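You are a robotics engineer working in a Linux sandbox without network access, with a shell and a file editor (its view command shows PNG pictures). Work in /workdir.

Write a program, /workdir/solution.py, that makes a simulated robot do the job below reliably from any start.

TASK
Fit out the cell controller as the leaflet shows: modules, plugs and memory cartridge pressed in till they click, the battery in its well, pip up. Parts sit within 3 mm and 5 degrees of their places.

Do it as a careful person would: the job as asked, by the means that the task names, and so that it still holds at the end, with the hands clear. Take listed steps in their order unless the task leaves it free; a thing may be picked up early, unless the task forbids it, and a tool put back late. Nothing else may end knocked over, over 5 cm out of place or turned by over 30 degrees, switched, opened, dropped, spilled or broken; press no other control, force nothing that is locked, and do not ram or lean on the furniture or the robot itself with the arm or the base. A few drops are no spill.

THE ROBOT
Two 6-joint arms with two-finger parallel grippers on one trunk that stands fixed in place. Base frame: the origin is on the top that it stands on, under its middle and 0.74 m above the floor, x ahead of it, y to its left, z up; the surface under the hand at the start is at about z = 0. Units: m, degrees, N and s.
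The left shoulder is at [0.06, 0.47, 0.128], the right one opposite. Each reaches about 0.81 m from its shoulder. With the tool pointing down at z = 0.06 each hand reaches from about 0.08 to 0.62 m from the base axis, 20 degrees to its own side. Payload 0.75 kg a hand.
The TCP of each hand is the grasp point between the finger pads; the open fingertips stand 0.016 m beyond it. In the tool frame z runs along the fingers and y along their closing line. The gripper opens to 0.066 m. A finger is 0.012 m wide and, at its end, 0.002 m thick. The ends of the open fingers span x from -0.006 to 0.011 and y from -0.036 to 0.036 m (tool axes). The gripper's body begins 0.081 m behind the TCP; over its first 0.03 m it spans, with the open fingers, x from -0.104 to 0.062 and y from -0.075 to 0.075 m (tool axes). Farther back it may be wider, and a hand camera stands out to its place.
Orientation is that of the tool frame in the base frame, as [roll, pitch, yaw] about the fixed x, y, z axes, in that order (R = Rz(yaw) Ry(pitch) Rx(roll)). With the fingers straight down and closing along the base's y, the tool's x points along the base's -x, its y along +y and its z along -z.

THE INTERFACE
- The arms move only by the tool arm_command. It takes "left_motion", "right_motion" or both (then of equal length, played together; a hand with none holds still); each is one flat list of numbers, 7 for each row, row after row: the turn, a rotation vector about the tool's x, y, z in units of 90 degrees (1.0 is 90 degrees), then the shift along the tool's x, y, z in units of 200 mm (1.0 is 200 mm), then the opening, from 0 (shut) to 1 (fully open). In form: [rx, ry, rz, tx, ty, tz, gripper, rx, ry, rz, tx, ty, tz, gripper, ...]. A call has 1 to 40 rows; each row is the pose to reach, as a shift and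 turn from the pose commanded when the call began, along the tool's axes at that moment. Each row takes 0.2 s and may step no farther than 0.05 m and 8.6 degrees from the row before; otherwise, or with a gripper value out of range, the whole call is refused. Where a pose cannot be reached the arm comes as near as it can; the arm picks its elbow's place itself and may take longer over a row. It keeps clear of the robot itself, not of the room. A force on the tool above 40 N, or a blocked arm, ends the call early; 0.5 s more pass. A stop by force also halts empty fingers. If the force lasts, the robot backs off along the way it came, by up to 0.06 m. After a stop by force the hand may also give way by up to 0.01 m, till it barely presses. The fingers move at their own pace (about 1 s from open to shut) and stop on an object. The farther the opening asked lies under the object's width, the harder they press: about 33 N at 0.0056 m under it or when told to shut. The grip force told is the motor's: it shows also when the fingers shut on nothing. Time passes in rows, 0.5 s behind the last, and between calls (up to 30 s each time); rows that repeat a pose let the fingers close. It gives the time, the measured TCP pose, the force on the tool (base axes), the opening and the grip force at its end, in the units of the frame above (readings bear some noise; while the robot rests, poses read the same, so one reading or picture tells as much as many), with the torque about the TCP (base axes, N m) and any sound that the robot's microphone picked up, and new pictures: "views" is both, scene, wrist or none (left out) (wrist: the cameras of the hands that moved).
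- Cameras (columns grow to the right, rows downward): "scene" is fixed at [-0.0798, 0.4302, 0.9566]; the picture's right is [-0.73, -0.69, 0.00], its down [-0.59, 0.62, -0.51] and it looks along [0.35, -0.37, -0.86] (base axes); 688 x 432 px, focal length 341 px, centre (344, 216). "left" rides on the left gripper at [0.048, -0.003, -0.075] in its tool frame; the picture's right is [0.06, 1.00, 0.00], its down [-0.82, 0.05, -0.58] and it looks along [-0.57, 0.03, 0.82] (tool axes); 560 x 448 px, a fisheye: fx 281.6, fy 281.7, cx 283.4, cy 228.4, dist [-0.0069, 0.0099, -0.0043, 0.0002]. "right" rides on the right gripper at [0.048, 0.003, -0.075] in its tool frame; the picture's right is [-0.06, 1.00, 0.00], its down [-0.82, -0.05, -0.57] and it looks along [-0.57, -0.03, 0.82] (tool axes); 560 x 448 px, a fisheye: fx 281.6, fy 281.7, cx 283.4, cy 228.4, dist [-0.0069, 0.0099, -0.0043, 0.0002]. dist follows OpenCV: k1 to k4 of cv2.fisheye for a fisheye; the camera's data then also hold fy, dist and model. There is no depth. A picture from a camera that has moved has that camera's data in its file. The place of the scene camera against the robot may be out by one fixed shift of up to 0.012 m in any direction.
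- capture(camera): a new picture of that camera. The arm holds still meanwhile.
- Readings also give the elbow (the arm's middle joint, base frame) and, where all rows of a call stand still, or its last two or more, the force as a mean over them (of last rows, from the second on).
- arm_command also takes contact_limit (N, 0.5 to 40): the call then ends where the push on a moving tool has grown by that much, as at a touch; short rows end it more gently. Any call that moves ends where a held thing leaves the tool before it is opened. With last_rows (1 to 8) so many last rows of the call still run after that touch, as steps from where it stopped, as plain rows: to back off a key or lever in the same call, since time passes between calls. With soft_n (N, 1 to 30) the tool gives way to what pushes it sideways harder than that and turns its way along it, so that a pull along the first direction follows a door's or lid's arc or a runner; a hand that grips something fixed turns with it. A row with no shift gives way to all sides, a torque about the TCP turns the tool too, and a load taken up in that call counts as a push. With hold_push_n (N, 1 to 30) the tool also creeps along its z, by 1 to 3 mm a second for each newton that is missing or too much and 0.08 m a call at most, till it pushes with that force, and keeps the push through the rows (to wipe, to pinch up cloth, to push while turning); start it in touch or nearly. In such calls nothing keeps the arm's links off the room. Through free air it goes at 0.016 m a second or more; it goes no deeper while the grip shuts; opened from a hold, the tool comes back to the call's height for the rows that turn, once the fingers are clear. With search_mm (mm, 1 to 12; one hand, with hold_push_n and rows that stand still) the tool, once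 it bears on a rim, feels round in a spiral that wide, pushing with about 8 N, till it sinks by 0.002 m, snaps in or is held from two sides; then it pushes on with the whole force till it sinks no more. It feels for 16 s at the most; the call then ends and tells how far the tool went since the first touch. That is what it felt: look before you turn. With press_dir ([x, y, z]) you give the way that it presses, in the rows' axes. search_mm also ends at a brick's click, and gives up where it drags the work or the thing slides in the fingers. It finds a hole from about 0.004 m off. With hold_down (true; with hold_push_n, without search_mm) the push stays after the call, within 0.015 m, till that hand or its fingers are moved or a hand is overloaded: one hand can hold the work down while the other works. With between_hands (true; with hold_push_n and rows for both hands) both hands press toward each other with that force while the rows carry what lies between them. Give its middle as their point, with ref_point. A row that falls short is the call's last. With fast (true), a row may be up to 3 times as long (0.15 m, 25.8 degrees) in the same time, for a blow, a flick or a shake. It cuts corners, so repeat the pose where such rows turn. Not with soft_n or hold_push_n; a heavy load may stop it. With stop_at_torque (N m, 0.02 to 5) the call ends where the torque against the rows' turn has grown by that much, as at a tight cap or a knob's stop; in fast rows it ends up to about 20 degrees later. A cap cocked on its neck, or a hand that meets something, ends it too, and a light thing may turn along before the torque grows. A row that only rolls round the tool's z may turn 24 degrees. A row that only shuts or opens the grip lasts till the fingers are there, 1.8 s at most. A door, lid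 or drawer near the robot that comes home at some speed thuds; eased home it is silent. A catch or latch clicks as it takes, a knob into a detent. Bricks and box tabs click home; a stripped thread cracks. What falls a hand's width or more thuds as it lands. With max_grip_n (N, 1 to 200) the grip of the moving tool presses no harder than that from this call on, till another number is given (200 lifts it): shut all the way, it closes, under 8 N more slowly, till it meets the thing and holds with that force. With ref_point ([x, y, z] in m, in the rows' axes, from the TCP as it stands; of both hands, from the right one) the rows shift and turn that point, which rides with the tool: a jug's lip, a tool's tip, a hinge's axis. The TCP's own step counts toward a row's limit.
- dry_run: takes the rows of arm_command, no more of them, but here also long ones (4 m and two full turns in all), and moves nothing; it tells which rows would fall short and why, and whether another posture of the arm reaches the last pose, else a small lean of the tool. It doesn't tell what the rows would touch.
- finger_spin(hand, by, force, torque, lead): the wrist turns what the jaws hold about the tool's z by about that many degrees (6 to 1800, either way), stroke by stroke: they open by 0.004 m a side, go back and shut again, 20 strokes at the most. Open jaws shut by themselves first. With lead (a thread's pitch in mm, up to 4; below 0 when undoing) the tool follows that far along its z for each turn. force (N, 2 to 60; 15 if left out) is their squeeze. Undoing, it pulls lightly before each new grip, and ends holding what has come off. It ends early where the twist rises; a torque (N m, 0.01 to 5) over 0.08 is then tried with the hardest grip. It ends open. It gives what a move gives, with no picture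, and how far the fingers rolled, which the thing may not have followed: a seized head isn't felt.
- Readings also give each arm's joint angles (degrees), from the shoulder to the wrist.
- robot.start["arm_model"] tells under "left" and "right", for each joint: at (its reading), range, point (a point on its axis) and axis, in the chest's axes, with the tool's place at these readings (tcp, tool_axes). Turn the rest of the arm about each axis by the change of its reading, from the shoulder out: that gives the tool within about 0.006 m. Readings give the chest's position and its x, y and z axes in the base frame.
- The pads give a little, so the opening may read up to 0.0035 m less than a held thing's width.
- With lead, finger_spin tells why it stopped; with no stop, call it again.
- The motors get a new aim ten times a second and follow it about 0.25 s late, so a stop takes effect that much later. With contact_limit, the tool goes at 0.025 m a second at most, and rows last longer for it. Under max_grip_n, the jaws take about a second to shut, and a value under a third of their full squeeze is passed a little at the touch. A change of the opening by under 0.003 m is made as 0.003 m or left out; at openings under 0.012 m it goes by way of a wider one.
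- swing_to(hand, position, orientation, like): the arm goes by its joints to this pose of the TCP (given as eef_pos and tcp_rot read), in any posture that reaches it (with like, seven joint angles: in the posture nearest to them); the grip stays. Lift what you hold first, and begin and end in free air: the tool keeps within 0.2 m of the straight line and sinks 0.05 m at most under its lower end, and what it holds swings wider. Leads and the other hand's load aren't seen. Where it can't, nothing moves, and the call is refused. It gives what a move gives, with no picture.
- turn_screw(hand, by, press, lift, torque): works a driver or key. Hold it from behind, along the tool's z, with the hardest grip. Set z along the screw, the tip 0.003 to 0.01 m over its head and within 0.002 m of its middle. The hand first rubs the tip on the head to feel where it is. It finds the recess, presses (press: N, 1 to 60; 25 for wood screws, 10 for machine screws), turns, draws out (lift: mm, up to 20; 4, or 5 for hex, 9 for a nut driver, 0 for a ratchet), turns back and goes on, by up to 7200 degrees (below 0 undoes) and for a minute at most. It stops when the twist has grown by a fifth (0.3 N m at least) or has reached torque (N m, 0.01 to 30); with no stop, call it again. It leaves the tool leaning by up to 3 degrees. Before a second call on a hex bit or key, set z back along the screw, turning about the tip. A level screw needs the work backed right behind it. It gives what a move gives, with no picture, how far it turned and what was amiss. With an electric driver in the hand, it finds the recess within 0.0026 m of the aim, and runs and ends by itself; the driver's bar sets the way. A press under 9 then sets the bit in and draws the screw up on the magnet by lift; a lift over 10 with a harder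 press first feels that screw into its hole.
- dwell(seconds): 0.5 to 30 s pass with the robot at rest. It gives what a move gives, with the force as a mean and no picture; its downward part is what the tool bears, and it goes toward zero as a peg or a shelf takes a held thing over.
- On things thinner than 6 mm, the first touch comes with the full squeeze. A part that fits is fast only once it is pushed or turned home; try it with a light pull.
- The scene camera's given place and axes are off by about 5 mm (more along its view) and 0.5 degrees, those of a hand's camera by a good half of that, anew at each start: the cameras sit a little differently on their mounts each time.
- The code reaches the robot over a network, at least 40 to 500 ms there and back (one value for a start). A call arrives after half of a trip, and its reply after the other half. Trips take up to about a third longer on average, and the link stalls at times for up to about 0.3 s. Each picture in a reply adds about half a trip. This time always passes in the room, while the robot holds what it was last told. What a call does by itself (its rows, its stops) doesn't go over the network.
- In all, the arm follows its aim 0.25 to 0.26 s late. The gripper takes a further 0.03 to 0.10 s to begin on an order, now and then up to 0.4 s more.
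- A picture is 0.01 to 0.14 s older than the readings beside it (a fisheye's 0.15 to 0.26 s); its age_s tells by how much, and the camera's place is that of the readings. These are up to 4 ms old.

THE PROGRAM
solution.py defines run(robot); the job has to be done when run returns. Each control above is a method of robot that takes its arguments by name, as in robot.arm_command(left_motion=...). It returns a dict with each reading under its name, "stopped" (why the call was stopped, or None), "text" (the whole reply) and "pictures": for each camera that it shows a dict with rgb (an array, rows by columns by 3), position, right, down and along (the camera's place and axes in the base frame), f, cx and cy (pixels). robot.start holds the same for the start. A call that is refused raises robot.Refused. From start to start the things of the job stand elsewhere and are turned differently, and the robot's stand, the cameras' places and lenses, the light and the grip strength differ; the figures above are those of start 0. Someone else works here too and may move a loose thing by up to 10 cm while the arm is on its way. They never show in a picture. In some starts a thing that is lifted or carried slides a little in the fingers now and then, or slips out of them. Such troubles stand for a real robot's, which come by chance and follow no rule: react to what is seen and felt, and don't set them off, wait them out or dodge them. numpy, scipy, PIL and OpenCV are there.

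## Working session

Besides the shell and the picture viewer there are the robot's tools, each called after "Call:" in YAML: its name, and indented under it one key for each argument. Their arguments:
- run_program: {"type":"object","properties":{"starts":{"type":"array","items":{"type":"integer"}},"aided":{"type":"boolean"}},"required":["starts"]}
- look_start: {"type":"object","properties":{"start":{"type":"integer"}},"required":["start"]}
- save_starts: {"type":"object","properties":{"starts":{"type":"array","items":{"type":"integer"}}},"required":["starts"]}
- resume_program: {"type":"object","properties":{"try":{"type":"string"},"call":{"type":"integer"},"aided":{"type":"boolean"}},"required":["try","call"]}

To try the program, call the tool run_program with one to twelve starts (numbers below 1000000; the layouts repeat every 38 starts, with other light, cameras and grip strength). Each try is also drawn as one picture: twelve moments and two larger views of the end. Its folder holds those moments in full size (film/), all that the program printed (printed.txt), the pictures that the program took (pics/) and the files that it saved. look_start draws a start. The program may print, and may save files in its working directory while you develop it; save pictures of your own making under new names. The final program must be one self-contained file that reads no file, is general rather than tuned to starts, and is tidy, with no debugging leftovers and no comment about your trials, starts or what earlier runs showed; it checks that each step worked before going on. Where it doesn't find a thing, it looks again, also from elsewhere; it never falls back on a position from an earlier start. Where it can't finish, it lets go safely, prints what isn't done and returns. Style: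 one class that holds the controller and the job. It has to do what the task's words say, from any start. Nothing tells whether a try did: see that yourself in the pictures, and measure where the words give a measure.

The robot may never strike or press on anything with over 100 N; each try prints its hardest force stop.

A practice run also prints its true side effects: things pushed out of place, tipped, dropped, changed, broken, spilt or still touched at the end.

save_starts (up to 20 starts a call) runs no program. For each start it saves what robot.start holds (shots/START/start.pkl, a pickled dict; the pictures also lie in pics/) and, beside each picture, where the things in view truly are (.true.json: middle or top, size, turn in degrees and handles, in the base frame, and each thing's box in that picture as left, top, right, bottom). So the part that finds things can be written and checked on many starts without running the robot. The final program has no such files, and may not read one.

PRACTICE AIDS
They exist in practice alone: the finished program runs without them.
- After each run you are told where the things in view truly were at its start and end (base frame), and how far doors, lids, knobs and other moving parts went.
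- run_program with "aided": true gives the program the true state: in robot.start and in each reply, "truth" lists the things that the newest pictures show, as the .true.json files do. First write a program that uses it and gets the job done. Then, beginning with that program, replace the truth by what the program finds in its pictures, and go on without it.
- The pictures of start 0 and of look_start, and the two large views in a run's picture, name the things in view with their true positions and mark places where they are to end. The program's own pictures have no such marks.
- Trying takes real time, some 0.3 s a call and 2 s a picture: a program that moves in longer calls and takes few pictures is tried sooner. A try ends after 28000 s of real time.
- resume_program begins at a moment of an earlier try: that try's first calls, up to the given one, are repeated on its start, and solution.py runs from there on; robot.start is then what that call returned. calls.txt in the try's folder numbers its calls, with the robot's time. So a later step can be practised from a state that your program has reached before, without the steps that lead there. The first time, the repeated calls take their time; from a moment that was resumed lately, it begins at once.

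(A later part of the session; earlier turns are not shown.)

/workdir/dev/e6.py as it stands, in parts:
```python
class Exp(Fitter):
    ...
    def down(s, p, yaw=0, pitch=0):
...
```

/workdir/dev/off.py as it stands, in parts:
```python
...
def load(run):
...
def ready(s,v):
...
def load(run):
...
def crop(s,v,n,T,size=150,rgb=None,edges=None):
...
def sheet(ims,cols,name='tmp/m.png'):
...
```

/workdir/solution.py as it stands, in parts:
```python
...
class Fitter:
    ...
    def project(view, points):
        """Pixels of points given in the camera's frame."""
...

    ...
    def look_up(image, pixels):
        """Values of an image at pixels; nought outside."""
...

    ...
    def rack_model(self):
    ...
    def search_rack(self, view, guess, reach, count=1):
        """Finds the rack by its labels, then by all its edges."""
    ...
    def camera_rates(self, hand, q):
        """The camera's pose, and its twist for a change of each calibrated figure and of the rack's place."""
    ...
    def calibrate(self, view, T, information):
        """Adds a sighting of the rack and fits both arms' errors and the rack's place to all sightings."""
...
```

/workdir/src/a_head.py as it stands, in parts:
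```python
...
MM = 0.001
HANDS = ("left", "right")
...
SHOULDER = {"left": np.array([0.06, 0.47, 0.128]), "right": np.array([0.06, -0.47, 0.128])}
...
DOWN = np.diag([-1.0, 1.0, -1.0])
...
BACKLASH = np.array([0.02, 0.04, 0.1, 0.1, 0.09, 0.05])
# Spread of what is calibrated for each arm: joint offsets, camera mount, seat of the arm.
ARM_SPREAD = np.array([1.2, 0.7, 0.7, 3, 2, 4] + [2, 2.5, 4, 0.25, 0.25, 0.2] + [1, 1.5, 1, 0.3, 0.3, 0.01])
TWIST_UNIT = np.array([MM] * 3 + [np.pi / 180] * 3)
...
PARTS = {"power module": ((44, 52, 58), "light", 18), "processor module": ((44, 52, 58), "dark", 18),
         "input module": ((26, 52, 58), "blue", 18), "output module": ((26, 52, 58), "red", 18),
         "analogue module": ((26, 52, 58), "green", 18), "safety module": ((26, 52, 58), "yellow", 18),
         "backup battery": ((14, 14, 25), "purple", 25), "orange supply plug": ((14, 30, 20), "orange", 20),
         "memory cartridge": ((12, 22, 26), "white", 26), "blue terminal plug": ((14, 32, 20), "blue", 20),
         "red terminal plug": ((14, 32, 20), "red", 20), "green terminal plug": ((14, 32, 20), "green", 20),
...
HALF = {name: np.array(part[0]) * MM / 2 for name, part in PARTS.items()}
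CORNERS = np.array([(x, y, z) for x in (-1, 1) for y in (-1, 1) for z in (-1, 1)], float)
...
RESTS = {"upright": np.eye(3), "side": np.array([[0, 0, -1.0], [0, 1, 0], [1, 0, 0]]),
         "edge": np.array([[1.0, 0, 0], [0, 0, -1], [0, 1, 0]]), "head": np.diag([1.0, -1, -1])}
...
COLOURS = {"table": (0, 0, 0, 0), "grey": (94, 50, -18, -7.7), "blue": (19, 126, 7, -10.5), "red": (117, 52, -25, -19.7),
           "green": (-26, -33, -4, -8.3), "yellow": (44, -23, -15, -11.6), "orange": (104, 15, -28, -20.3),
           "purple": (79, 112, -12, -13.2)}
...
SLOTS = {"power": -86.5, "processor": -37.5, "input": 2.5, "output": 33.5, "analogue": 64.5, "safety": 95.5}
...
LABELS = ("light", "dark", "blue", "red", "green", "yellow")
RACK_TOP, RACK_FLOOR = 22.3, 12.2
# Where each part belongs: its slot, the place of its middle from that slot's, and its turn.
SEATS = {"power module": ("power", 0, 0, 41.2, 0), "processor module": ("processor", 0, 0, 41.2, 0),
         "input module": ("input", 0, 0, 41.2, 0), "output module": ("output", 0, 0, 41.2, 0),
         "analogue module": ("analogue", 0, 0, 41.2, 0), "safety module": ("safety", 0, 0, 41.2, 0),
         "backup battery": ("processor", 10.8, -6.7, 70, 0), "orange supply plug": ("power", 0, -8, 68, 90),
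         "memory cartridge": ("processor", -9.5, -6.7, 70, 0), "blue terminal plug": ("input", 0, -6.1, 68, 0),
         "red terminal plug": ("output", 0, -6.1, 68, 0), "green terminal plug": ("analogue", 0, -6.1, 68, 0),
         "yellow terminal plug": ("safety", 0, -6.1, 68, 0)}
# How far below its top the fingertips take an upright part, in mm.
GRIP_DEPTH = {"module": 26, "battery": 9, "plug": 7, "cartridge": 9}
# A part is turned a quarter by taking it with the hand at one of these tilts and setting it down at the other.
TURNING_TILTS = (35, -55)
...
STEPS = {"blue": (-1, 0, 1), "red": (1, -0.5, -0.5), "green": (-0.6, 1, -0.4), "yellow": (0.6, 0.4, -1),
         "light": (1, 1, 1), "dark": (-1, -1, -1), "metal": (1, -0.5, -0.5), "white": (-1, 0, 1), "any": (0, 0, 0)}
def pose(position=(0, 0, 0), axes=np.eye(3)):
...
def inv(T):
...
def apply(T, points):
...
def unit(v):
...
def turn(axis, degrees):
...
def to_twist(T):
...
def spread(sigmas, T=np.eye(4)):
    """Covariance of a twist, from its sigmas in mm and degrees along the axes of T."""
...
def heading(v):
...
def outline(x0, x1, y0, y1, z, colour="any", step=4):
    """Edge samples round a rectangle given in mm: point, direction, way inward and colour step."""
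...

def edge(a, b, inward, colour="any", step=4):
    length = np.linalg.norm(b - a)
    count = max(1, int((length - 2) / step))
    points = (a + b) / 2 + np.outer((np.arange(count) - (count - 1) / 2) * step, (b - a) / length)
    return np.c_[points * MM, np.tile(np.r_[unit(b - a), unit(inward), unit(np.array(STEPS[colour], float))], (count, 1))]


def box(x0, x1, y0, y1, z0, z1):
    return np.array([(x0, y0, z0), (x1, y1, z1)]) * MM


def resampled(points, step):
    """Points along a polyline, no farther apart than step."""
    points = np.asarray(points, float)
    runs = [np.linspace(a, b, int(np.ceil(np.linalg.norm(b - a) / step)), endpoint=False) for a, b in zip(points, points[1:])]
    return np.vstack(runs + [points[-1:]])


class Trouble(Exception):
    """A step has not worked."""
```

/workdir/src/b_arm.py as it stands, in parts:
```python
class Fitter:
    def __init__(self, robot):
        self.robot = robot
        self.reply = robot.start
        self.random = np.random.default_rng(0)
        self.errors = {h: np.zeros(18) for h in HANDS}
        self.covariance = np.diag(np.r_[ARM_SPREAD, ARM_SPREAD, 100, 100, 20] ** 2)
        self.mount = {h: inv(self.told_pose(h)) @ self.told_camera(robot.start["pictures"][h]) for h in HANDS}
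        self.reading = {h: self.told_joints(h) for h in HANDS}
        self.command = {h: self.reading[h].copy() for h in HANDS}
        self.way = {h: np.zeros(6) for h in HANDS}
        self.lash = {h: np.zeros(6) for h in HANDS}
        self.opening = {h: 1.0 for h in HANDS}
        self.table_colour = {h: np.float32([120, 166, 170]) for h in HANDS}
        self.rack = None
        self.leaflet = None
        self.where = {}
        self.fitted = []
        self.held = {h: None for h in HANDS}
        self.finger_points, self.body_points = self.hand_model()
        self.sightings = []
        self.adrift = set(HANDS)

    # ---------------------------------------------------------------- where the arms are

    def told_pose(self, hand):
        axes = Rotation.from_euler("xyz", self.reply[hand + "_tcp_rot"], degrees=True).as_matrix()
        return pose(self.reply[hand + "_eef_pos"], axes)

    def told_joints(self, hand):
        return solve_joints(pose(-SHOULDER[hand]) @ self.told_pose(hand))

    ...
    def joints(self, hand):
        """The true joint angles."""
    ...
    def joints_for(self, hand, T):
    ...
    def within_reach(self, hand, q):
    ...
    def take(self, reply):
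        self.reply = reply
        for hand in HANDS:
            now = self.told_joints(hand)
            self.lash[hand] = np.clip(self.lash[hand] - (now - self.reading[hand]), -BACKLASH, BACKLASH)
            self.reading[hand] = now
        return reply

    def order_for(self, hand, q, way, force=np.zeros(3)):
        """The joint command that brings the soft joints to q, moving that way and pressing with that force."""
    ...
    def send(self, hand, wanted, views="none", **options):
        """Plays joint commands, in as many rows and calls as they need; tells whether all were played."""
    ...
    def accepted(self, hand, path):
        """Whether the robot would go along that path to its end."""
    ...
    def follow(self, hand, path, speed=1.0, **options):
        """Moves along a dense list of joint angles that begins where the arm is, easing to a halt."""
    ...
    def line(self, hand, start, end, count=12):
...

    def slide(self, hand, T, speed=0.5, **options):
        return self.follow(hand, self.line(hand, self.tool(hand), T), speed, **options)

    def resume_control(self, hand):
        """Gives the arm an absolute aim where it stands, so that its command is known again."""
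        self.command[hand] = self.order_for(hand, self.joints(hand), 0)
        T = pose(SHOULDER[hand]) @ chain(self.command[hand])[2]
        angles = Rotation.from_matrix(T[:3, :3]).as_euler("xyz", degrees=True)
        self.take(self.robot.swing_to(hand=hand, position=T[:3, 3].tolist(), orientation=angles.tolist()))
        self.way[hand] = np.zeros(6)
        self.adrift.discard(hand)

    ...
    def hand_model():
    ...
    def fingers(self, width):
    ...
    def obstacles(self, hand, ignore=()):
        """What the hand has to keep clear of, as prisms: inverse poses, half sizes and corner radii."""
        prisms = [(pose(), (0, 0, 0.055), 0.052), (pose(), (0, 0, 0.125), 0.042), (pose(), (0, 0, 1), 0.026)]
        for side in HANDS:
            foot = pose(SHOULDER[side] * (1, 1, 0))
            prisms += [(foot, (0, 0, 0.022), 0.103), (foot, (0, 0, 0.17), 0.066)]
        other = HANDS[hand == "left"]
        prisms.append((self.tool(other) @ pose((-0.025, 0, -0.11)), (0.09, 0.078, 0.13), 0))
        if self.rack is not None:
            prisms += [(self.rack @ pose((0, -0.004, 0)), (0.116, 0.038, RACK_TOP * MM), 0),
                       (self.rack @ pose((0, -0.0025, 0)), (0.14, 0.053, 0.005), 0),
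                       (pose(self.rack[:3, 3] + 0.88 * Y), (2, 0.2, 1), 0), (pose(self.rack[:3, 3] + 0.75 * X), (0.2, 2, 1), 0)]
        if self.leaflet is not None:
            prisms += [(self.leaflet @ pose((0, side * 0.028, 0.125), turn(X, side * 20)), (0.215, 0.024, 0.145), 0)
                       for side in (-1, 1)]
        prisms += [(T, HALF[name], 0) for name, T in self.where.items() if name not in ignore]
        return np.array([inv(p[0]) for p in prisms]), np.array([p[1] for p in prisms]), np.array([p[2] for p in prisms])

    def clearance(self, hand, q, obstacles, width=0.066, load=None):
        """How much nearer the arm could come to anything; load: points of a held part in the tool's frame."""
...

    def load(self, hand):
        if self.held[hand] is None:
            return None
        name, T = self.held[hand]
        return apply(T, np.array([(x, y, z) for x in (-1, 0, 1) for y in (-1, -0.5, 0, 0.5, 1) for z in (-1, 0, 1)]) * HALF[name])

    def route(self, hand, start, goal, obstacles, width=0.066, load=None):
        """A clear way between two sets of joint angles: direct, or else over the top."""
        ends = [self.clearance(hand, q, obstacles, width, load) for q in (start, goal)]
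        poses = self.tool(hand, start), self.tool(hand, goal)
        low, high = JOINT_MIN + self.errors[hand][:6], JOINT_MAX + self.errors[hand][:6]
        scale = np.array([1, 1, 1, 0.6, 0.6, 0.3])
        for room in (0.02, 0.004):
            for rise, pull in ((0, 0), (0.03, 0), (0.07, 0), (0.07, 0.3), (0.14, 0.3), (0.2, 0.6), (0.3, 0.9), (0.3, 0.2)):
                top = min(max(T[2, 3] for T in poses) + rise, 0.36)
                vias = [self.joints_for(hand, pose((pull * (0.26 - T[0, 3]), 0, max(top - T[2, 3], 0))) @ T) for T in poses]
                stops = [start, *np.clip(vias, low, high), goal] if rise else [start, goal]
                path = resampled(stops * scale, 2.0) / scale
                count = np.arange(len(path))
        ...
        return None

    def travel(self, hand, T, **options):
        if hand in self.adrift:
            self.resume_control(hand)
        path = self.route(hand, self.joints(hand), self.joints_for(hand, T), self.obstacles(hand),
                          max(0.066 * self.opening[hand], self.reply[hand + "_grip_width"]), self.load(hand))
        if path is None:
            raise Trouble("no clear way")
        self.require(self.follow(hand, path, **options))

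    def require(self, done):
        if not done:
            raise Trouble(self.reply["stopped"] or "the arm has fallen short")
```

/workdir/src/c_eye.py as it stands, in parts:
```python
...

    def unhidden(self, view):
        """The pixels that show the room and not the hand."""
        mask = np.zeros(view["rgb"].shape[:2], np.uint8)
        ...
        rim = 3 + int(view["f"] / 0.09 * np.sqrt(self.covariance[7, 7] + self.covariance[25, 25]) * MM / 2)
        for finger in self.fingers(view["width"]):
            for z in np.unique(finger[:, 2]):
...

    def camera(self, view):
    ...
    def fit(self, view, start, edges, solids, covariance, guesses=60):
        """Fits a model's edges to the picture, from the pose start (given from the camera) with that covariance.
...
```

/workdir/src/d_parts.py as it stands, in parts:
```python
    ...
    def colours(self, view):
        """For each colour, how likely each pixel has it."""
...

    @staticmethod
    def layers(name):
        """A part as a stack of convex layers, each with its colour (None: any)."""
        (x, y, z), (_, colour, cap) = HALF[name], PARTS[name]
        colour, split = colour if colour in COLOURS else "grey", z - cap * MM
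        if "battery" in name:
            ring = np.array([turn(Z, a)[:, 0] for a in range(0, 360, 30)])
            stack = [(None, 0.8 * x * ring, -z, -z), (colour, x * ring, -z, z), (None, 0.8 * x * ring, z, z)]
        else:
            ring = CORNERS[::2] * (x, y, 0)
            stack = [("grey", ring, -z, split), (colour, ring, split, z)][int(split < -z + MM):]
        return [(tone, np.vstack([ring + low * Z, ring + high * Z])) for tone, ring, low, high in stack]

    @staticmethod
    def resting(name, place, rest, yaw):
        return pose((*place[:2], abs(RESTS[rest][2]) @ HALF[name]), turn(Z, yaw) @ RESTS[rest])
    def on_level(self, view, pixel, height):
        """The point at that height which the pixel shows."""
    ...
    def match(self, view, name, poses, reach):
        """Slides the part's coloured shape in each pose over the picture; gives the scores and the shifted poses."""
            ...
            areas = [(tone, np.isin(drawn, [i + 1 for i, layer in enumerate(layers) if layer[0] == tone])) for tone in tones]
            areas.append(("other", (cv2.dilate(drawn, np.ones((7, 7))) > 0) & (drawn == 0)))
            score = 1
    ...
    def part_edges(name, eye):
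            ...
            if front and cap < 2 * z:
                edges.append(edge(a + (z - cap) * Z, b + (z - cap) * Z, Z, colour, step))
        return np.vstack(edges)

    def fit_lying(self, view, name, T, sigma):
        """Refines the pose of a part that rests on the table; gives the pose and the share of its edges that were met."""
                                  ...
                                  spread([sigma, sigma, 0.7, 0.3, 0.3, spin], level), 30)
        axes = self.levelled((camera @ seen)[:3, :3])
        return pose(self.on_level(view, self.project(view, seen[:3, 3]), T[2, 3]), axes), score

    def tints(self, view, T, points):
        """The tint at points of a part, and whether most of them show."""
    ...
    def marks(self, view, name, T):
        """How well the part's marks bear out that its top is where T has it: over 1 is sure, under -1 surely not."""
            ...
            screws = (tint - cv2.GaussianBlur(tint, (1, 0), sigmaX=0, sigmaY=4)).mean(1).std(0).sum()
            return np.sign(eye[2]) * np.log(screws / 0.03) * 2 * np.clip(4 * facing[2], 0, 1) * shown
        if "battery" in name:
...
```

```bash
cd /workdir && cp -r src tmp/src_v1 && python3 - <<'EOF'
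import re
s=open('src/a_head.py').read()
s=s.replace('''"backup battery": ("processor", 10.8, -6.7, 70, 0), "orange supply plug": ("power", 0, -8, 68, 90),
         "memory cartridge": ("processor", -9.5, -6.7, 70, 0), "blue terminal plug": ("input", 0, -6.1, 68, 0),
         "red terminal plug": ("output", 0, -6.1, 68, 0), "green terminal plug": ("analogue", 0, -6.1, 68, 0),
         "yellow terminal plug": ("safety", 0, -6.1, 68, 0)}''','''"backup battery": ("processor", 10.8, -6.7, 70, 0), "orange supply plug": ("power", 0, -8, 72.2, 90),
         "memory cartridge": ("processor", -9.5, -6.7, 75.2, 0), "blue terminal plug": ("input", 0, -6.1, 72.2, 0),
         "red terminal plug": ("output", 0, -6.1, 72.2, 0), "green terminal plug": ("analogue", 0, -6.1, 72.2, 0),
         "yellow terminal plug": ("safety", 0, -6.1, 72.2, 0)}''')
s=s.replace('GRIP_DEPTH = {"module": 26, "battery": 9, "plug": 7, "cartridge": 9}','GRIP_DEPTH = {"module": 26, "battery": 9, "plug": 8.5, "cartridge": 13}')
s=s.replace("RACK_TOP, RACK_FLOOR = 22.3, 12.2","RACK_TOP, RACK_FLOOR, MODULE_TOP = 22.3, 12.2, 70.2")
s=s.replace('''def box(x0''','''def circle(x, y, z, radius, colour="any", count=8):
    """Edge samples round a circle given in mm."""
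    outward = np.array([turn(Z, 360 * i / count)[:, 0] for i in range(count)])
    step = np.tile(unit(np.array(STEPS[colour], float)), (count, 1))
    return np.c_[((x, y, z) + radius * outward) * MM, np.cross(Z, outward), -outward, step]


def box(x0''')
open('src/a_head.py','w').write(s)
s=open('src/d_parts.py').read()
s=s.replace('''    @staticmethod
    def part_edges(name, eye):
        """The edges of a part that an eye at that place (in the part's frame) sees."""''','''    @staticmethod
    def top_edges(name):
        """The edges within a part's top: a plug's holes and screws, a module's sockets."""
        top, edges = HALF[name][2] / MM, []
        if "plug" in name:
            for y in (-9.1, 0, 9.1) if "supply" in name else (np.arange(6) - 2.5) * 5.1:
                edges += [circle(x, y, top, 1.65, "dark", 6) for x in (-4.05, 4.05)] + [circle(0, y, top, 1.2, "light", 4)]
        for other, (slot, x, y, _, yaw) in SEATS.items():
            if "module" not in other and name == slot + " module":
                dx, dy, _ = abs(turn(Z, yaw)) @ HALF[other] / MM + 1.4
                edges.append(circle(x, y, top, dx, count=18) if "battery" in other else outline(x - dx, x + dx, y - dy, y + dy, top, step=3))
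        return edges

    def part_edges(self, name, eye):
        """The edges of a part that an eye at that place (in the part's frame) sees."""''')
s=s.replace('''                edges.append(edge(a + (z - cap) * Z, b + (z - cap) * Z, Z, colour, step))
''','''                edges.append(edge(a + (z - cap) * Z, b + (z - cap) * Z, Z, colour, step))
        if unit(eye / MM - z * Z)[2] > 0.35 and np.linalg.norm(eye) < 0.17:
            edges += self.top_edges(name)
''')
s=s.replace("np.log(screws / 0.03)","np.log(screws / 0.03 + 0.01)")
open('src/d_parts.py','w').write(s)
s=open('src/c_eye.py').read()
s=s.replace('''    def unhidden(self, view):
        """The pixels that show the room and not the hand."""''','''    def unhidden(self, view, fingers=True):
        """The pixels that show the room, and not the lens's rim or the fingers."""''')
s=s.replace('for finger in self.fingers(view["width"]):','for finger in self.fingers(view["width"]) * fingers:')
open('src/c_eye.py','w').write(s)
EOF
cat > dev/r9.py <<'EOF'
exec(open('dev/off.py').read())
def grip_fit(self, view, hand, name, anchor):
    view=dict(view,open=self.unhidden(view,False))
    lens=self.lens(hand); down=self.camera(view)[:3,:3]@lens[:3,:3].T; down=-down[2]*(1,0,1)
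    tip=pose(0.012*Z)
    def fitted(grip,sig):
        seen,I,score=self.fit(view,inv(lens)@grip,lambda eye:self.part_edges(name,eye),[],spread(sig,inv(grip)@tip),30)
        return score,lens@seen,I
    a=fitted(anchor,[1.2,0.6,1.2,0.4,1.0,0.4])
    alts=[fitted(pose(d*down)@tip@pose(axes=turn(Y,r))@inv(tip)@anchor,[2.5,0.7,2.5,0.7,5,0.7]) for d in (0,0.005,0.01,0.015,0.02) for r in (-15,0,15)]
    b=max(alts,key=lambda f:f[0])
    return a,b
if __name__=='__main__':
  for r in sys.argv[1:]:
    s,V=load(r); prev=None; ims=[]
    for i,v in enumerate(V):
        if v['tag']=='pick': prev=None
        if v['tag']!='measure_grip': continue
        v=ready(s,v); n,g=v['held']
        if prev is None: prev=g; print()
        t=time.time(); a,b=grip_fit(s,v,v['hand'],n,prev)
        f=lambda x: '%.2f [%5.1f %4.1f %5.1f] r%5.1f'%(x[0],*x[1][:3,3]/MM,np.degrees(to_twist(x[1]@inv(prev))[4]))
        if 'module' not in n or b[0]>a[0]+0.06: print(i,n[:6],'anchor [%5.1f %5.1f]'%tuple(prev[[0,2],3]/MM),f(a),'|',f(b),'%.1f'%(time.time()-t), '<<<' if b[0]>a[0]+0.06 else '')
EOF
python3 dev/r9.py runs/014_start8 | cat -s
```

```text
61 output anchor [  2.1   8.0] 0.62 [  2.1  0.3   8.8] r  0.8 | 0.70 [  2.4  0.4   8.2] r -3.0 0.2 <<<

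71 analog anchor [  2.2   6.7] 0.56 [  1.7  0.4   5.9] r -0.4 | 0.74 [  8.2 -0.2   9.7] r 15.9 0.2 <<<

83 safety anchor [  1.5   7.7] 0.65 [  0.7 -0.3   6.6] r  0.3 | 0.77 [  7.2 -0.0   9.1] r 15.4 0.2 <<<

87 safety anchor [  2.5  18.9] 0.61 [  2.3  0.1  18.3] r  0.2 | 0.71 [ -5.4 -1.0  23.0] r-23.3 0.2 <<<
89 safety anchor [  2.5  18.9] 0.64 [  2.5  0.2  18.1] r  0.4 | 0.74 [  2.9  0.6  17.3] r  0.2 0.2 <<<
90 safety anchor [  2.5  18.9] 0.64 [  2.5  0.2  18.2] r  0.4 | 0.75 [  2.9  0.6  17.3] r  0.2 0.2 <<<

96 orange anchor [  0.9  11.7] 0.52 [ -0.2  0.3  13.7] r  0.2 | 0.67 [ -2.8  0.4  23.3] r-21.9 0.2 <<<
97 orange anchor [  0.9  11.7] 0.59 [ -0.1  0.3  13.4] r -0.7 | 0.67 [ -3.7 -0.2  25.4] r-21.8 0.2 <<<

100 orange anchor [  2.5  14.3] 0.82 [  2.1  0.3  14.4] r  0.5 | 0.89 [  2.2  0.3  14.2] r  1.3 0.2 <<<
101 orange anchor [  2.5  14.3] 0.75 [  1.8  0.2  13.9] r  0.4 | 0.78 [  1.2  0.2  13.5] r-13.2 0.2 

104 orange anchor [  1.5  19.0] 0.58 [  1.2  0.3  19.9] r -0.3 | 0.61 [  1.6  0.3  20.0] r -4.4 0.3 
105 orange anchor [  1.5  19.0] 0.52 [  1.5  0.3  20.3] r  1.5 | 0.59 [  0.9  0.3  22.0] r  2.7 0.3 <<<
106 orange anchor [  1.5  19.0] 0.55 [  1.8  0.3  19.7] r  1.3 | 0.58 [  2.2  0.2  19.3] r -1.7 0.3 
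107 orange anchor [  1.5  19.0] 0.55 [  1.7  0.4  20.0] r  1.6 | 0.62 [  3.5  0.3  18.9] r  7.9 0.3 <<<
108 orange anchor [  1.5  19.0] 0.54 [  1.9  0.2  19.3] r  1.2 | 0.58 [  2.4  0.1  19.3] r -2.2 0.3 

112 memory anchor [  2.9  12.1] 0.69 [  2.9  0.4  13.6] r -0.7 | 0.74 [  2.8  0.5  13.7] r -1.5 0.2 
113 memory anchor [  2.9  12.1] 0.74 [  2.8  0.3  13.1] r  0.9 | 0.75 [  2.8  0.4  13.5] r  1.7 0.2 

115 memory anchor [  2.6  15.4] 0.82 [  2.4  0.4  16.7] r  0.2 | 0.86 [  2.1  0.4  17.2] r  0.4 0.1 
116 memory anchor [  2.6  15.4] 0.69 [  2.0  0.1  16.3] r  0.1 | 0.83 [  1.2  0.4  19.4] r  0.8 0.1 <<<

119 memory anchor [  2.2  20.3] 0.74 [  1.5  0.2  21.1] r  0.5 | 0.81 [ -1.8  1.1  42.1] r-20.3 0.2 <<<
120 memory anchor [  2.2  20.3] 0.73 [  2.3  0.2  20.0] r -0.0 | 0.74 [  2.4  0.2  20.0] r  0.0 0.2 
121 memory anchor [  2.2  20.3] 0.79 [  2.3  0.3  19.9] r -0.1 | 0.80 [  2.2  0.3  20.2] r  0.0 0.2 
122 memory anchor [  2.2  20.3] 0.79 [  2.3  0.3  19.9] r -0.1 | 0.80 [  2.4  0.2  19.9] r -0.1 0.2 
123 memory anchor [  2.2  20.3] 0.78 [  2.3  0.3  20.0] r -0.1 | 0.79 [  2.2  0.3  20.2] r  0.0 0.2 

127 blue t anchor [  2.9  11.7] 0.75 [  2.7  0.3  12.3] r  0.4 | 0.76 [  2.8  0.3  12.3] r  0.7 0.2 
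128 blue t anchor [  2.9  11.7] 0.77 [  2.9  0.4  12.3] r -0.3 | 0.78 [  2.8  0.4  12.5] r -0.7 0.2 

131 blue t anchor [  2.3  17.6] 0.53 [  2.1  0.3  14.5] r  0.1 | 0.52 [  3.6  0.3  14.6] r  9.0 0.4 
132 blue t anchor [  2.3  17.6] 0.77 [  2.3  0.3  14.4] r -0.1 | 0.83 [  4.2  0.3  15.3] r 12.6 0.4 <<<

134 blue t anchor [  1.6  17.7] 0.63 [  0.9  0.3  17.9] r  0.0 | 0.64 [  0.8  0.4  18.1] r  0.2 0.4 
135 blue t anchor [  1.6  17.7] 0.65 [  1.4  0.3  17.2] r  0.2 | 0.65 [  1.4  0.3  17.3] r  0.4 0.4 
136 blue t anchor [  1.6  17.7] 0.64 [  1.5  0.3  17.0] r  0.0 | 0.65 [  1.5  0.3  17.0] r -0.0 0.4 
137 blue t anchor [  1.6  17.7] 0.63 [  1.5  0.3  17.0] r  0.1 | 0.63 [  1.5  0.3  17.0] r  0.1 0.4 
138 blue t anchor [  1.6  17.7] 0.65 [  1.5  0.3  17.0] r  0.0 | 0.65 [  1.6  0.3  16.9] r -0.3 0.4 

142 red te anchor [  0.8  18.5] 0.52 [  1.4  0.2  16.3] r -0.8 | 0.65 [  2.5  0.2  16.2] r 12.1 0.4 <<<
143 red te anchor [  0.8  18.5] 0.79 [  0.7  0.4  17.0] r  0.3 | 0.80 [  0.6  0.4  17.1] r  0.3 0.4 

145 red te anchor [  2.7  16.1] 0.42 [  2.3  0.3  15.9] r -0.2 | 0.47 [  3.1  0.3  14.7] r -4.3 0.4 
146 red te anchor [  2.7  16.1] 0.47 [  2.9  0.3  14.6] r  0.1 | 0.51 [  6.1  0.2  12.8] r 17.6 0.4 
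147 red te anchor [  2.7  16.1] 0.52 [  3.2  0.2  14.2] r  0.3 | 0.56 [  3.7  0.3  13.5] r -0.1 0.3 
148 red te anchor [  2.7  16.1] 0.46 [  2.9  0.2  15.0] r  0.4 | 0.54 [  5.5  0.2  13.3] r 15.9 0.3 <<<
149 red te anchor [  2.7  16.1] 0.56 [  3.1  0.4  14.4] r  0.5 | 0.56 [  3.2  0.3  14.2] r  0.6 0.4 

154 green  anchor [  1.6  16.9] 0.69 [  0.5  0.3  16.6] r  0.2 | 0.71 [  0.4  0.3  16.9] r  0.0 0.3 
155 green  anchor [  1.6  16.9] 0.83 [  0.6  0.4  16.8] r -0.4 | 0.88 [  1.9  0.3  18.2] r 10.8 0.4 

158 green  anchor [  1.3  18.4] 0.72 [  0.7  0.4  18.9] r -0.2 | 0.73 [  0.5  0.4  19.2] r -0.1 0.3 
159 green  anchor [  1.3  18.4] 0.77 [  0.9  0.4  18.8] r  0.1 | 0.77 [  0.7  0.4  19.0] r  0.3 0.3 
160 green  anchor [  1.3  18.4] 0.72 [  0.8  0.4  18.9] r  0.0 | 0.72 [  0.7  0.4  19.1] r  0.1 0.3 

164 yellow anchor [  3.2  13.5] 0.63 [  1.5  0.4  14.8] r  0.3 | 0.69 [  1.7  0.4  13.9] r  3.9 0.1 
165 yellow anchor [  3.2  13.5] 0.66 [  1.7  0.4  14.6] r  1.2 | 0.80 [  1.9  0.4  14.0] r  4.2 0.2 <<<

168 yellow anchor [  2.6  16.5] 0.56 [  2.0  0.5  14.9] r -0.3 | 0.64 [  1.2  0.5  12.6] r-11.8 0.3 <<<
169 yellow anchor [  2.6  16.5] 0.75 [  2.4  0.5  14.4] r  0.1 | 0.79 [  4.1  0.5  15.2] r 11.1 0.4 

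171 yellow anchor [  2.8  18.9] 0.56 [  1.8  0.3  19.6] r -0.8 | 0.57 [  1.6  0.3  20.0] r -0.9 0.4 
172 yellow anchor [  2.8  18.9] 0.62 [  2.7  0.4  18.3] r  0.4 | 0.63 [  2.7  0.4  18.3] r  0.6 0.4 
173 yellow anchor [  2.8  18.9] 0.63 [  2.7  0.4  18.4] r  0.5 | 0.63 [  2.7  0.4  18.4] r  0.6 0.3 
174 yellow anchor [  2.8  18.9] 0.63 [  2.6  0.4  18.6] r  0.5 | 0.63 [  2.5  0.4  18.8] r  0.8 0.3 
175 yellow anchor [  2.8  18.9] 0.61 [  2.6  0.4  18.5] r  0.5 | 0.61 [  2.6  0.4  18.5] r  0.6 0.3 
```

```bash
cd /workdir && cat > dev/r10.py <<'EOF'
exec(open('dev/r9.py').read().split("if __name__")[0])
s,V=load(sys.argv[1]); prev=None; ims=[]; want=[int(x) for x in sys.argv[2:]]
for i,v in enumerate(V):
    if v['tag']=='pick': prev=None
    if v['tag']!='measure_grip': continue
    n,g=v['held']
    if prev is None: prev=g
    if i not in want: continue
    v=ready(s,v); a,b=grip_fit(s,v,v['hand'],n,prev)
    ims.append(crop(s,v,n,s.camera(v)@inv(s.lens(v['hand']))@a[1],380))
sheet(ims,4)
EOF
python3 dev/r10.py runs/014_start8 105 135 147 159 96 132 116 87
```

```text
(no output)
```

View /workdir/tmp/m.png

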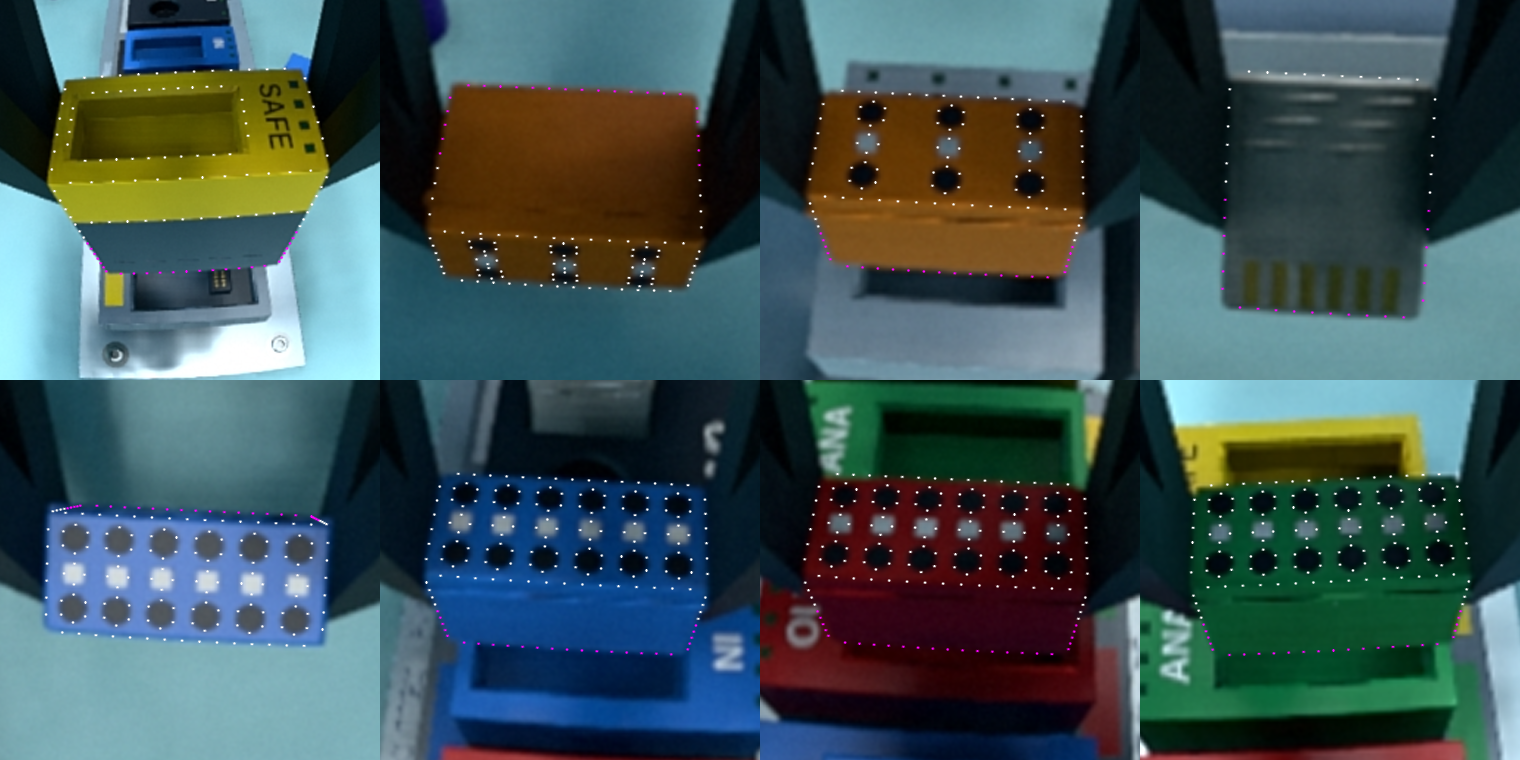

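```bash
cd /workdir && rm src/f_work.py && python3 - <<'EOF'
s=open('src/a_head.py').read()
s=s.replace('''# Spread of what''','''RUN_UP = np.array([0.15, 0.2, 0.3, 0.3, 0.3, 0.25])  # degrees that take up both
# Spread of what''')
s=s.replace('''def edge(a, b''','''def edge(a, b''')
s=s.replace('''def resampled(''','''def moved_edges(T, edges):
    return np.c_[apply(T, edges[:, :3]), edges[:, 3:6] @ T[:3, :3].T, edges[:, 6:9] @ T[:3, :3].T, edges[:, 9:]]


def levelled(axes):
    """The nearest axes of which one is upright."""
    up = axes[:, np.argmax(abs(axes[2]))]
    lean = np.cross(up * np.sign(up[2]), Z)
    return turn(unit(lean), np.degrees(np.arcsin(np.linalg.norm(lean)))) @ axes


def resampled(''')
s=s.replace('''class Trouble''','''LEAFLET_FACE = pose((0, -0.0965, 0), turn(X, 63))


class Trouble''')
open('src/a_head.py','w').write(s)

s=open('src/b_arm.py').read()
s=s.replace('''        self.rack = None
        self.leaflet = None
        self.where = {}
        self.fitted = []
        self.held = {h: None for h in HANDS}
        self.finger_points, self.body_points = self.hand_model()
        self.sightings = []
        self.adrift = set(HANDS)
''','''        self.finger_points, self.body_points = self.hand_model()
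        self.adrift = set(HANDS)  # arms whose command is not known
        self.working = "right"  # the arm that is not parked
        self.sightings = []
        self.rack = self.leaflet = None
        self.where = {}  # poses of the parts that stand or lie somewhere
        self.last_seen = {}  # places of the parts that have gone missing
        self.inspected, self.tumbled, self.fitted = set(), set(), []
        self.load = None  # the part in the working hand
        self.grip = self.first_grip = self.origin = None
        self.snapped = False
''')
s=s.replace('''        self.reply = reply
        for hand''','''        self.reply = reply
        self.snapped |= any("snap" in line or "click" in line for line in reply["text"].splitlines() if line.startswith("heard"))
        for hand''')
s=s.replace('''    def resume_control(self, hand):
        """Gives the arm an absolute aim where it stands, so that its command is known again."""
''','''    def settle(self, hand, q, way, **options):
        """Comes to q with each joint moving the given way, so that friction and backlash act alike each time."""
        orders = [self.order_for(hand, q - way * RUN_UP, -way)] * 2
        orders += [self.order_for(hand, q - share * way * RUN_UP, way) for share in (1, 0.6, 0.3, 0.1, 0, 0)]
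        self.way[hand] = way
        self.require(self.send(hand, orders, **options))

    def set_fingers(self, hand, width):
        self.resume_control(hand)
        self.opening[hand] = float(min(width / 0.066, 1))
        self.send(hand, [self.command[hand]] * 2)

    def resume_control(self, hand):
        """After a stop, gives the arm an absolute aim where it stands, so that its command is known again."""
        if hand not in self.adrift:
            return
''')
s=s.replace('''    def slide(self, hand, T, speed=0.5, **options):
        return''','''    def slide(self, hand, T, speed=0.5, **options):
        self.resume_control(hand)
        return''')
a=s.index('        other = HANDS[hand == "left"]\n        prisms.append'); b=s.index('        return np.array([inv(p[0])')
s=s[:a]+'''        prisms.append((self.parking(HANDS[hand == "left"]) @ pose((-0.025, 0, -0.11)), (0.09, 0.078, 0.13), 0))
        if self.rack is not None:
            prisms += [(self.rack @ pose((0, -0.004, 0)), (0.116, 0.038, RACK_TOP * MM), 0),
                       (self.rack @ pose((0, -0.0025, 0)), (0.14, 0.053, 0.005), 0),
                       (pose(self.rack[:3, 3] + 0.88 * Y), (2, 0.2, 1), 0), (pose(self.rack[:3, 3] + 0.75 * X), (0.2, 2, 1), 0)]
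        if self.leaflet is not None:
            prisms += [(self.leaflet @ LEAFLET_FACE @ pose((0, 0.15, -0.02)), (0.22, 0.16, 0.028), 0),
                       (self.leaflet @ pose((0, 0.01, 0)), (0.22, 0.1, 0.02), 0),
                       (self.leaflet @ pose((0, 0.05, 0.08)), (0.22, 0.06, 0.08), 0)]
        prisms += [(T, HALF[name], 0) for name, T in self.where.items() if name not in ignore]
        if set(self.missing()) - set(ignore):
            prisms.append((pose(), (1, 1, 0.06), 0))
'''+s[b:]
a=s.index('    def load(self, hand):'); b=s.index('    def route(')
s=s[:a]+'''    @staticmethod
    def bulk(name, grip):
        return apply(grip, np.array([(x, y, z) for x in (-1, 0, 1) for y in (-1, -0.5, 0, 0.5, 1) for z in (-1, 0, 1)]) * HALF[name])

    @staticmethod
    def distance(point, obstacles):
        places, halves, radii = obstacles
        beyond = np.maximum(abs(places[:, :3, :3] @ point + places[:, :3, 3]) - halves, 0)
        return np.hypot(np.maximum(np.hypot(beyond[:, 0], beyond[:, 1]) - radii, 0), beyond[:, 2]).min()

    def on_table(self, point, margin=0.0):
        x, y, _ = point - self.rack[:3, 3]
        return -0.1 + margin < point[0] and x < 0.55 - margin and abs(y) < 0.62 - margin

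'''+s[b:]
a=s.index('    def travel('); b=s.index('    def require(')
s=s[:a]+'''    def travel(self, hand, T, **options):
        self.resume_control(hand)
        path = self.route(hand, self.joints(hand), self.joints_for(hand, T), self.obstacles(hand),
                          max(0.066 * self.opening[hand], self.reply[hand + "_grip_width"]),
                          self.load and self.bulk(self.load, self.grip))
        if path is None:
            raise Trouble("there is no clear way")
        self.require(self.follow(hand, path, **options))

    @staticmethod
    def parking(hand):
        return pose((0.25, SHOULDER[hand][1], 0.25), DOWN)

    def take_turn(self, hand):
        """Parks the other arm."""
        if hand != self.working:
            self.travel(self.working, self.parking(self.working))
            self.working = hand
        self.resume_control(hand)

'''+s[b:]
open('src/b_arm.py','w').write(s)

s=open('src/d_parts.py').read()
s=s.replace("self.levelled(","levelled(")
s=s.replace('''            areas.append(("other",''','''            areas = [(tone, area) for tone, area in areas if area.sum() > 0.12 * np.count_nonzero(drawn)]
            areas.append(("other",''')
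s=s.rstrip('\n')+'''

    def lettering(self, view, T):
        """How much more print a module's top bears at the back, where it belongs, than at the front."""
        x, y = np.meshgrid(np.arange(-9, 9.1, 0.5), np.arange(14.5, 20.6, 0.5))
        amounts = []
        for side in (1, -1):
            tint, shown = self.tints(view, T, np.stack([x, side * y, 0 * x + 29], -1))
            green = tint[..., 2] - tint[..., 2].mean(0)
            amounts.append((green - green.mean(1, keepdims=True)).std() + 0.01 if shown else np.nan)
        return np.nan_to_num(np.log(amounts[0] / amounts[1]))

    def recognise(self, view, name, place, reach, rests):
        """The part's best pose near that place in the picture, with the merit of its shape and the verdict of its marks."""
        capped = "module" in name and PARTS[name][1] in COLOURS
        found = []
        for rest in rests:
            on_end = rest in ("upright", "head")
            yaws = [0] if "battery" in name and on_end else range(0, 360 if capped and not on_end else 180, 15)
            score, T = max(self.match(view, name, [self.resting(name, place, rest, yaw) for yaw in yaws], reach), key=lambda f: f[0])
            if score < 0.4:
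                continue
            turns = (0,) if len(yaws) != 12 else (0, 180) if PARTS[name][1] in COLOURS else (0, 90, 180, 270)
            for angle in turns:
                fitted, edges = self.fit_lying(view, name, pose(T[:3, 3], turn(Z, angle) @ T[:3, :3]), 2.5)
                found.append((fitted, score + edges, self.marks(view, name, fitted)))
        return max(found, key=lambda f: 8 * f[1] + min(f[2], 3) + 0.02 * f[2], default=(None, 0, 0))
'''
open('src/d_parts.py','w').write(s)
EOF
cat > src/e_find.py <<'EOF'

    # ---------------------------------------------------------------- looking round

    def viewpoints(self, hand, target, distances, leans, bearings=(-180, 180), count=200):
        """Tool poses from which the camera sees the target."""
        pick = self.random.uniform
        for _ in range(count):
            axes = turn(Z, pick(*bearings)) @ turn(Y, pick(*leans)) @ turn(Z, pick(-180, 180)) @ DOWN
            ray = unit(np.array([pick(-0.25, 0.05), pick(-0.1, 0.1), 1]))
            yield pose(target - axes @ (pick(*distances) * ray + self.lens(hand)[:3, 3]), axes)

    def look_from(self, hand, poses, value=lambda q: 0, gap=0.015):
        """Goes to the best of the poses that is clear, and gives the picture from there."""
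        obstacles = self.obstacles(hand)
        postures = [q for q in (self.joints_for(hand, T) for T in poses) if self.within_reach(hand, q)]
        for q in sorted(postures, key=lambda q: abs(q - self.joints(hand)).max() / 100 - value(q)):
            if self.clearance(hand, q, obstacles) > gap:
                self.take_turn(hand)
                path = self.route(hand, self.joints(hand), q, obstacles)
                if path is not None and self.accepted(hand, path):
                    self.opening[hand] = 1.0
                    self.require(self.follow(hand, path, views="wrist"))
                    return self.picture(hand)
        return None

    def find_leaflet(self, views):
        """Fits the rim of the leaflet's white face to the pictures; tells whether its foot and a side were seen."""
        rim = outline(-210, 210, 4, 300, 0, step=20)
        probes = apply(LEAFLET_FACE, rim[:, :3] + np.array([4, 12, 30, -4, -12, -30])[:, None, None] * MM * rim[:, 6:9])
        mean, deviation = np.array([self.rack[0, 3] + 0.3, self.rack[1, 3], -90]), np.array([0.08, 0.12, 12])
        for view in views:
            self.colours(view)
            view["white"] = np.clip((view["tint"] @ (1, -1, 0) - 0.05) / 0.07, 0, 1) * (view["tint"][..., 2] > -0.35)
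        for _ in range(6):
            tries = mean + deviation * self.random.normal(size=(1000, 3))
            points = np.array([apply(pose((x, y, 0), turn(Z, yaw)), probes) for x, y, yaw in tries])
            scores = 0
            for view in views:
                pixels = self.project(view, apply(inv(self.camera(view)), points))
                white, shown = self.look_up(view["white"], pixels), self.look_up(view["open"], pixels)
                scores = scores + ((white[:, :3] - white[:, 3:]) * shown[:, :3] * shown[:, 3:]).mean(1)
            best = np.argsort(-scores.sum(1))[:15]
            mean, deviation = tries[best].mean(0), 1.2 * tries[best].std(0)
        foot, left, right = [scores[best[0], rim[:, 6:9] @ inward > 0.9].mean() for inward in (Y, X, -X)]
        self.note("leaflet", mean, foot, left, right)  #D
        if foot > 0.5 and left + right > 0.5:
            self.leaflet = pose((*mean[:2], 0), turn(Z, mean[2]))
        return self.leaflet is not None

    def sight_rack(self, view):
        """Finds the rack in the picture, and calibrates on it."""
        camera = self.camera(view)
        if self.rack is None:
            T, information, score = self.search_rack(view, inv(camera) @ pose((0.24, 0, 0), turn(Z, -90)), 0.16, 3)
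        else:
            T, information, score = self.search_rack(view, inv(camera) @ self.rack, 0.05, 2)
        self.note("rack %.2f" % score, score and self.rack is not None and to_twist(T @ inv(self.rack) @ camera) / TWIST_UNIT)  #D
        if score < 0.52:
            return False
        if self.rack is None:
            self.rack = pose((camera @ T)[:3, 3] * (1, 1, 0), turn(Z, heading((camera @ T)[:3, 0])))
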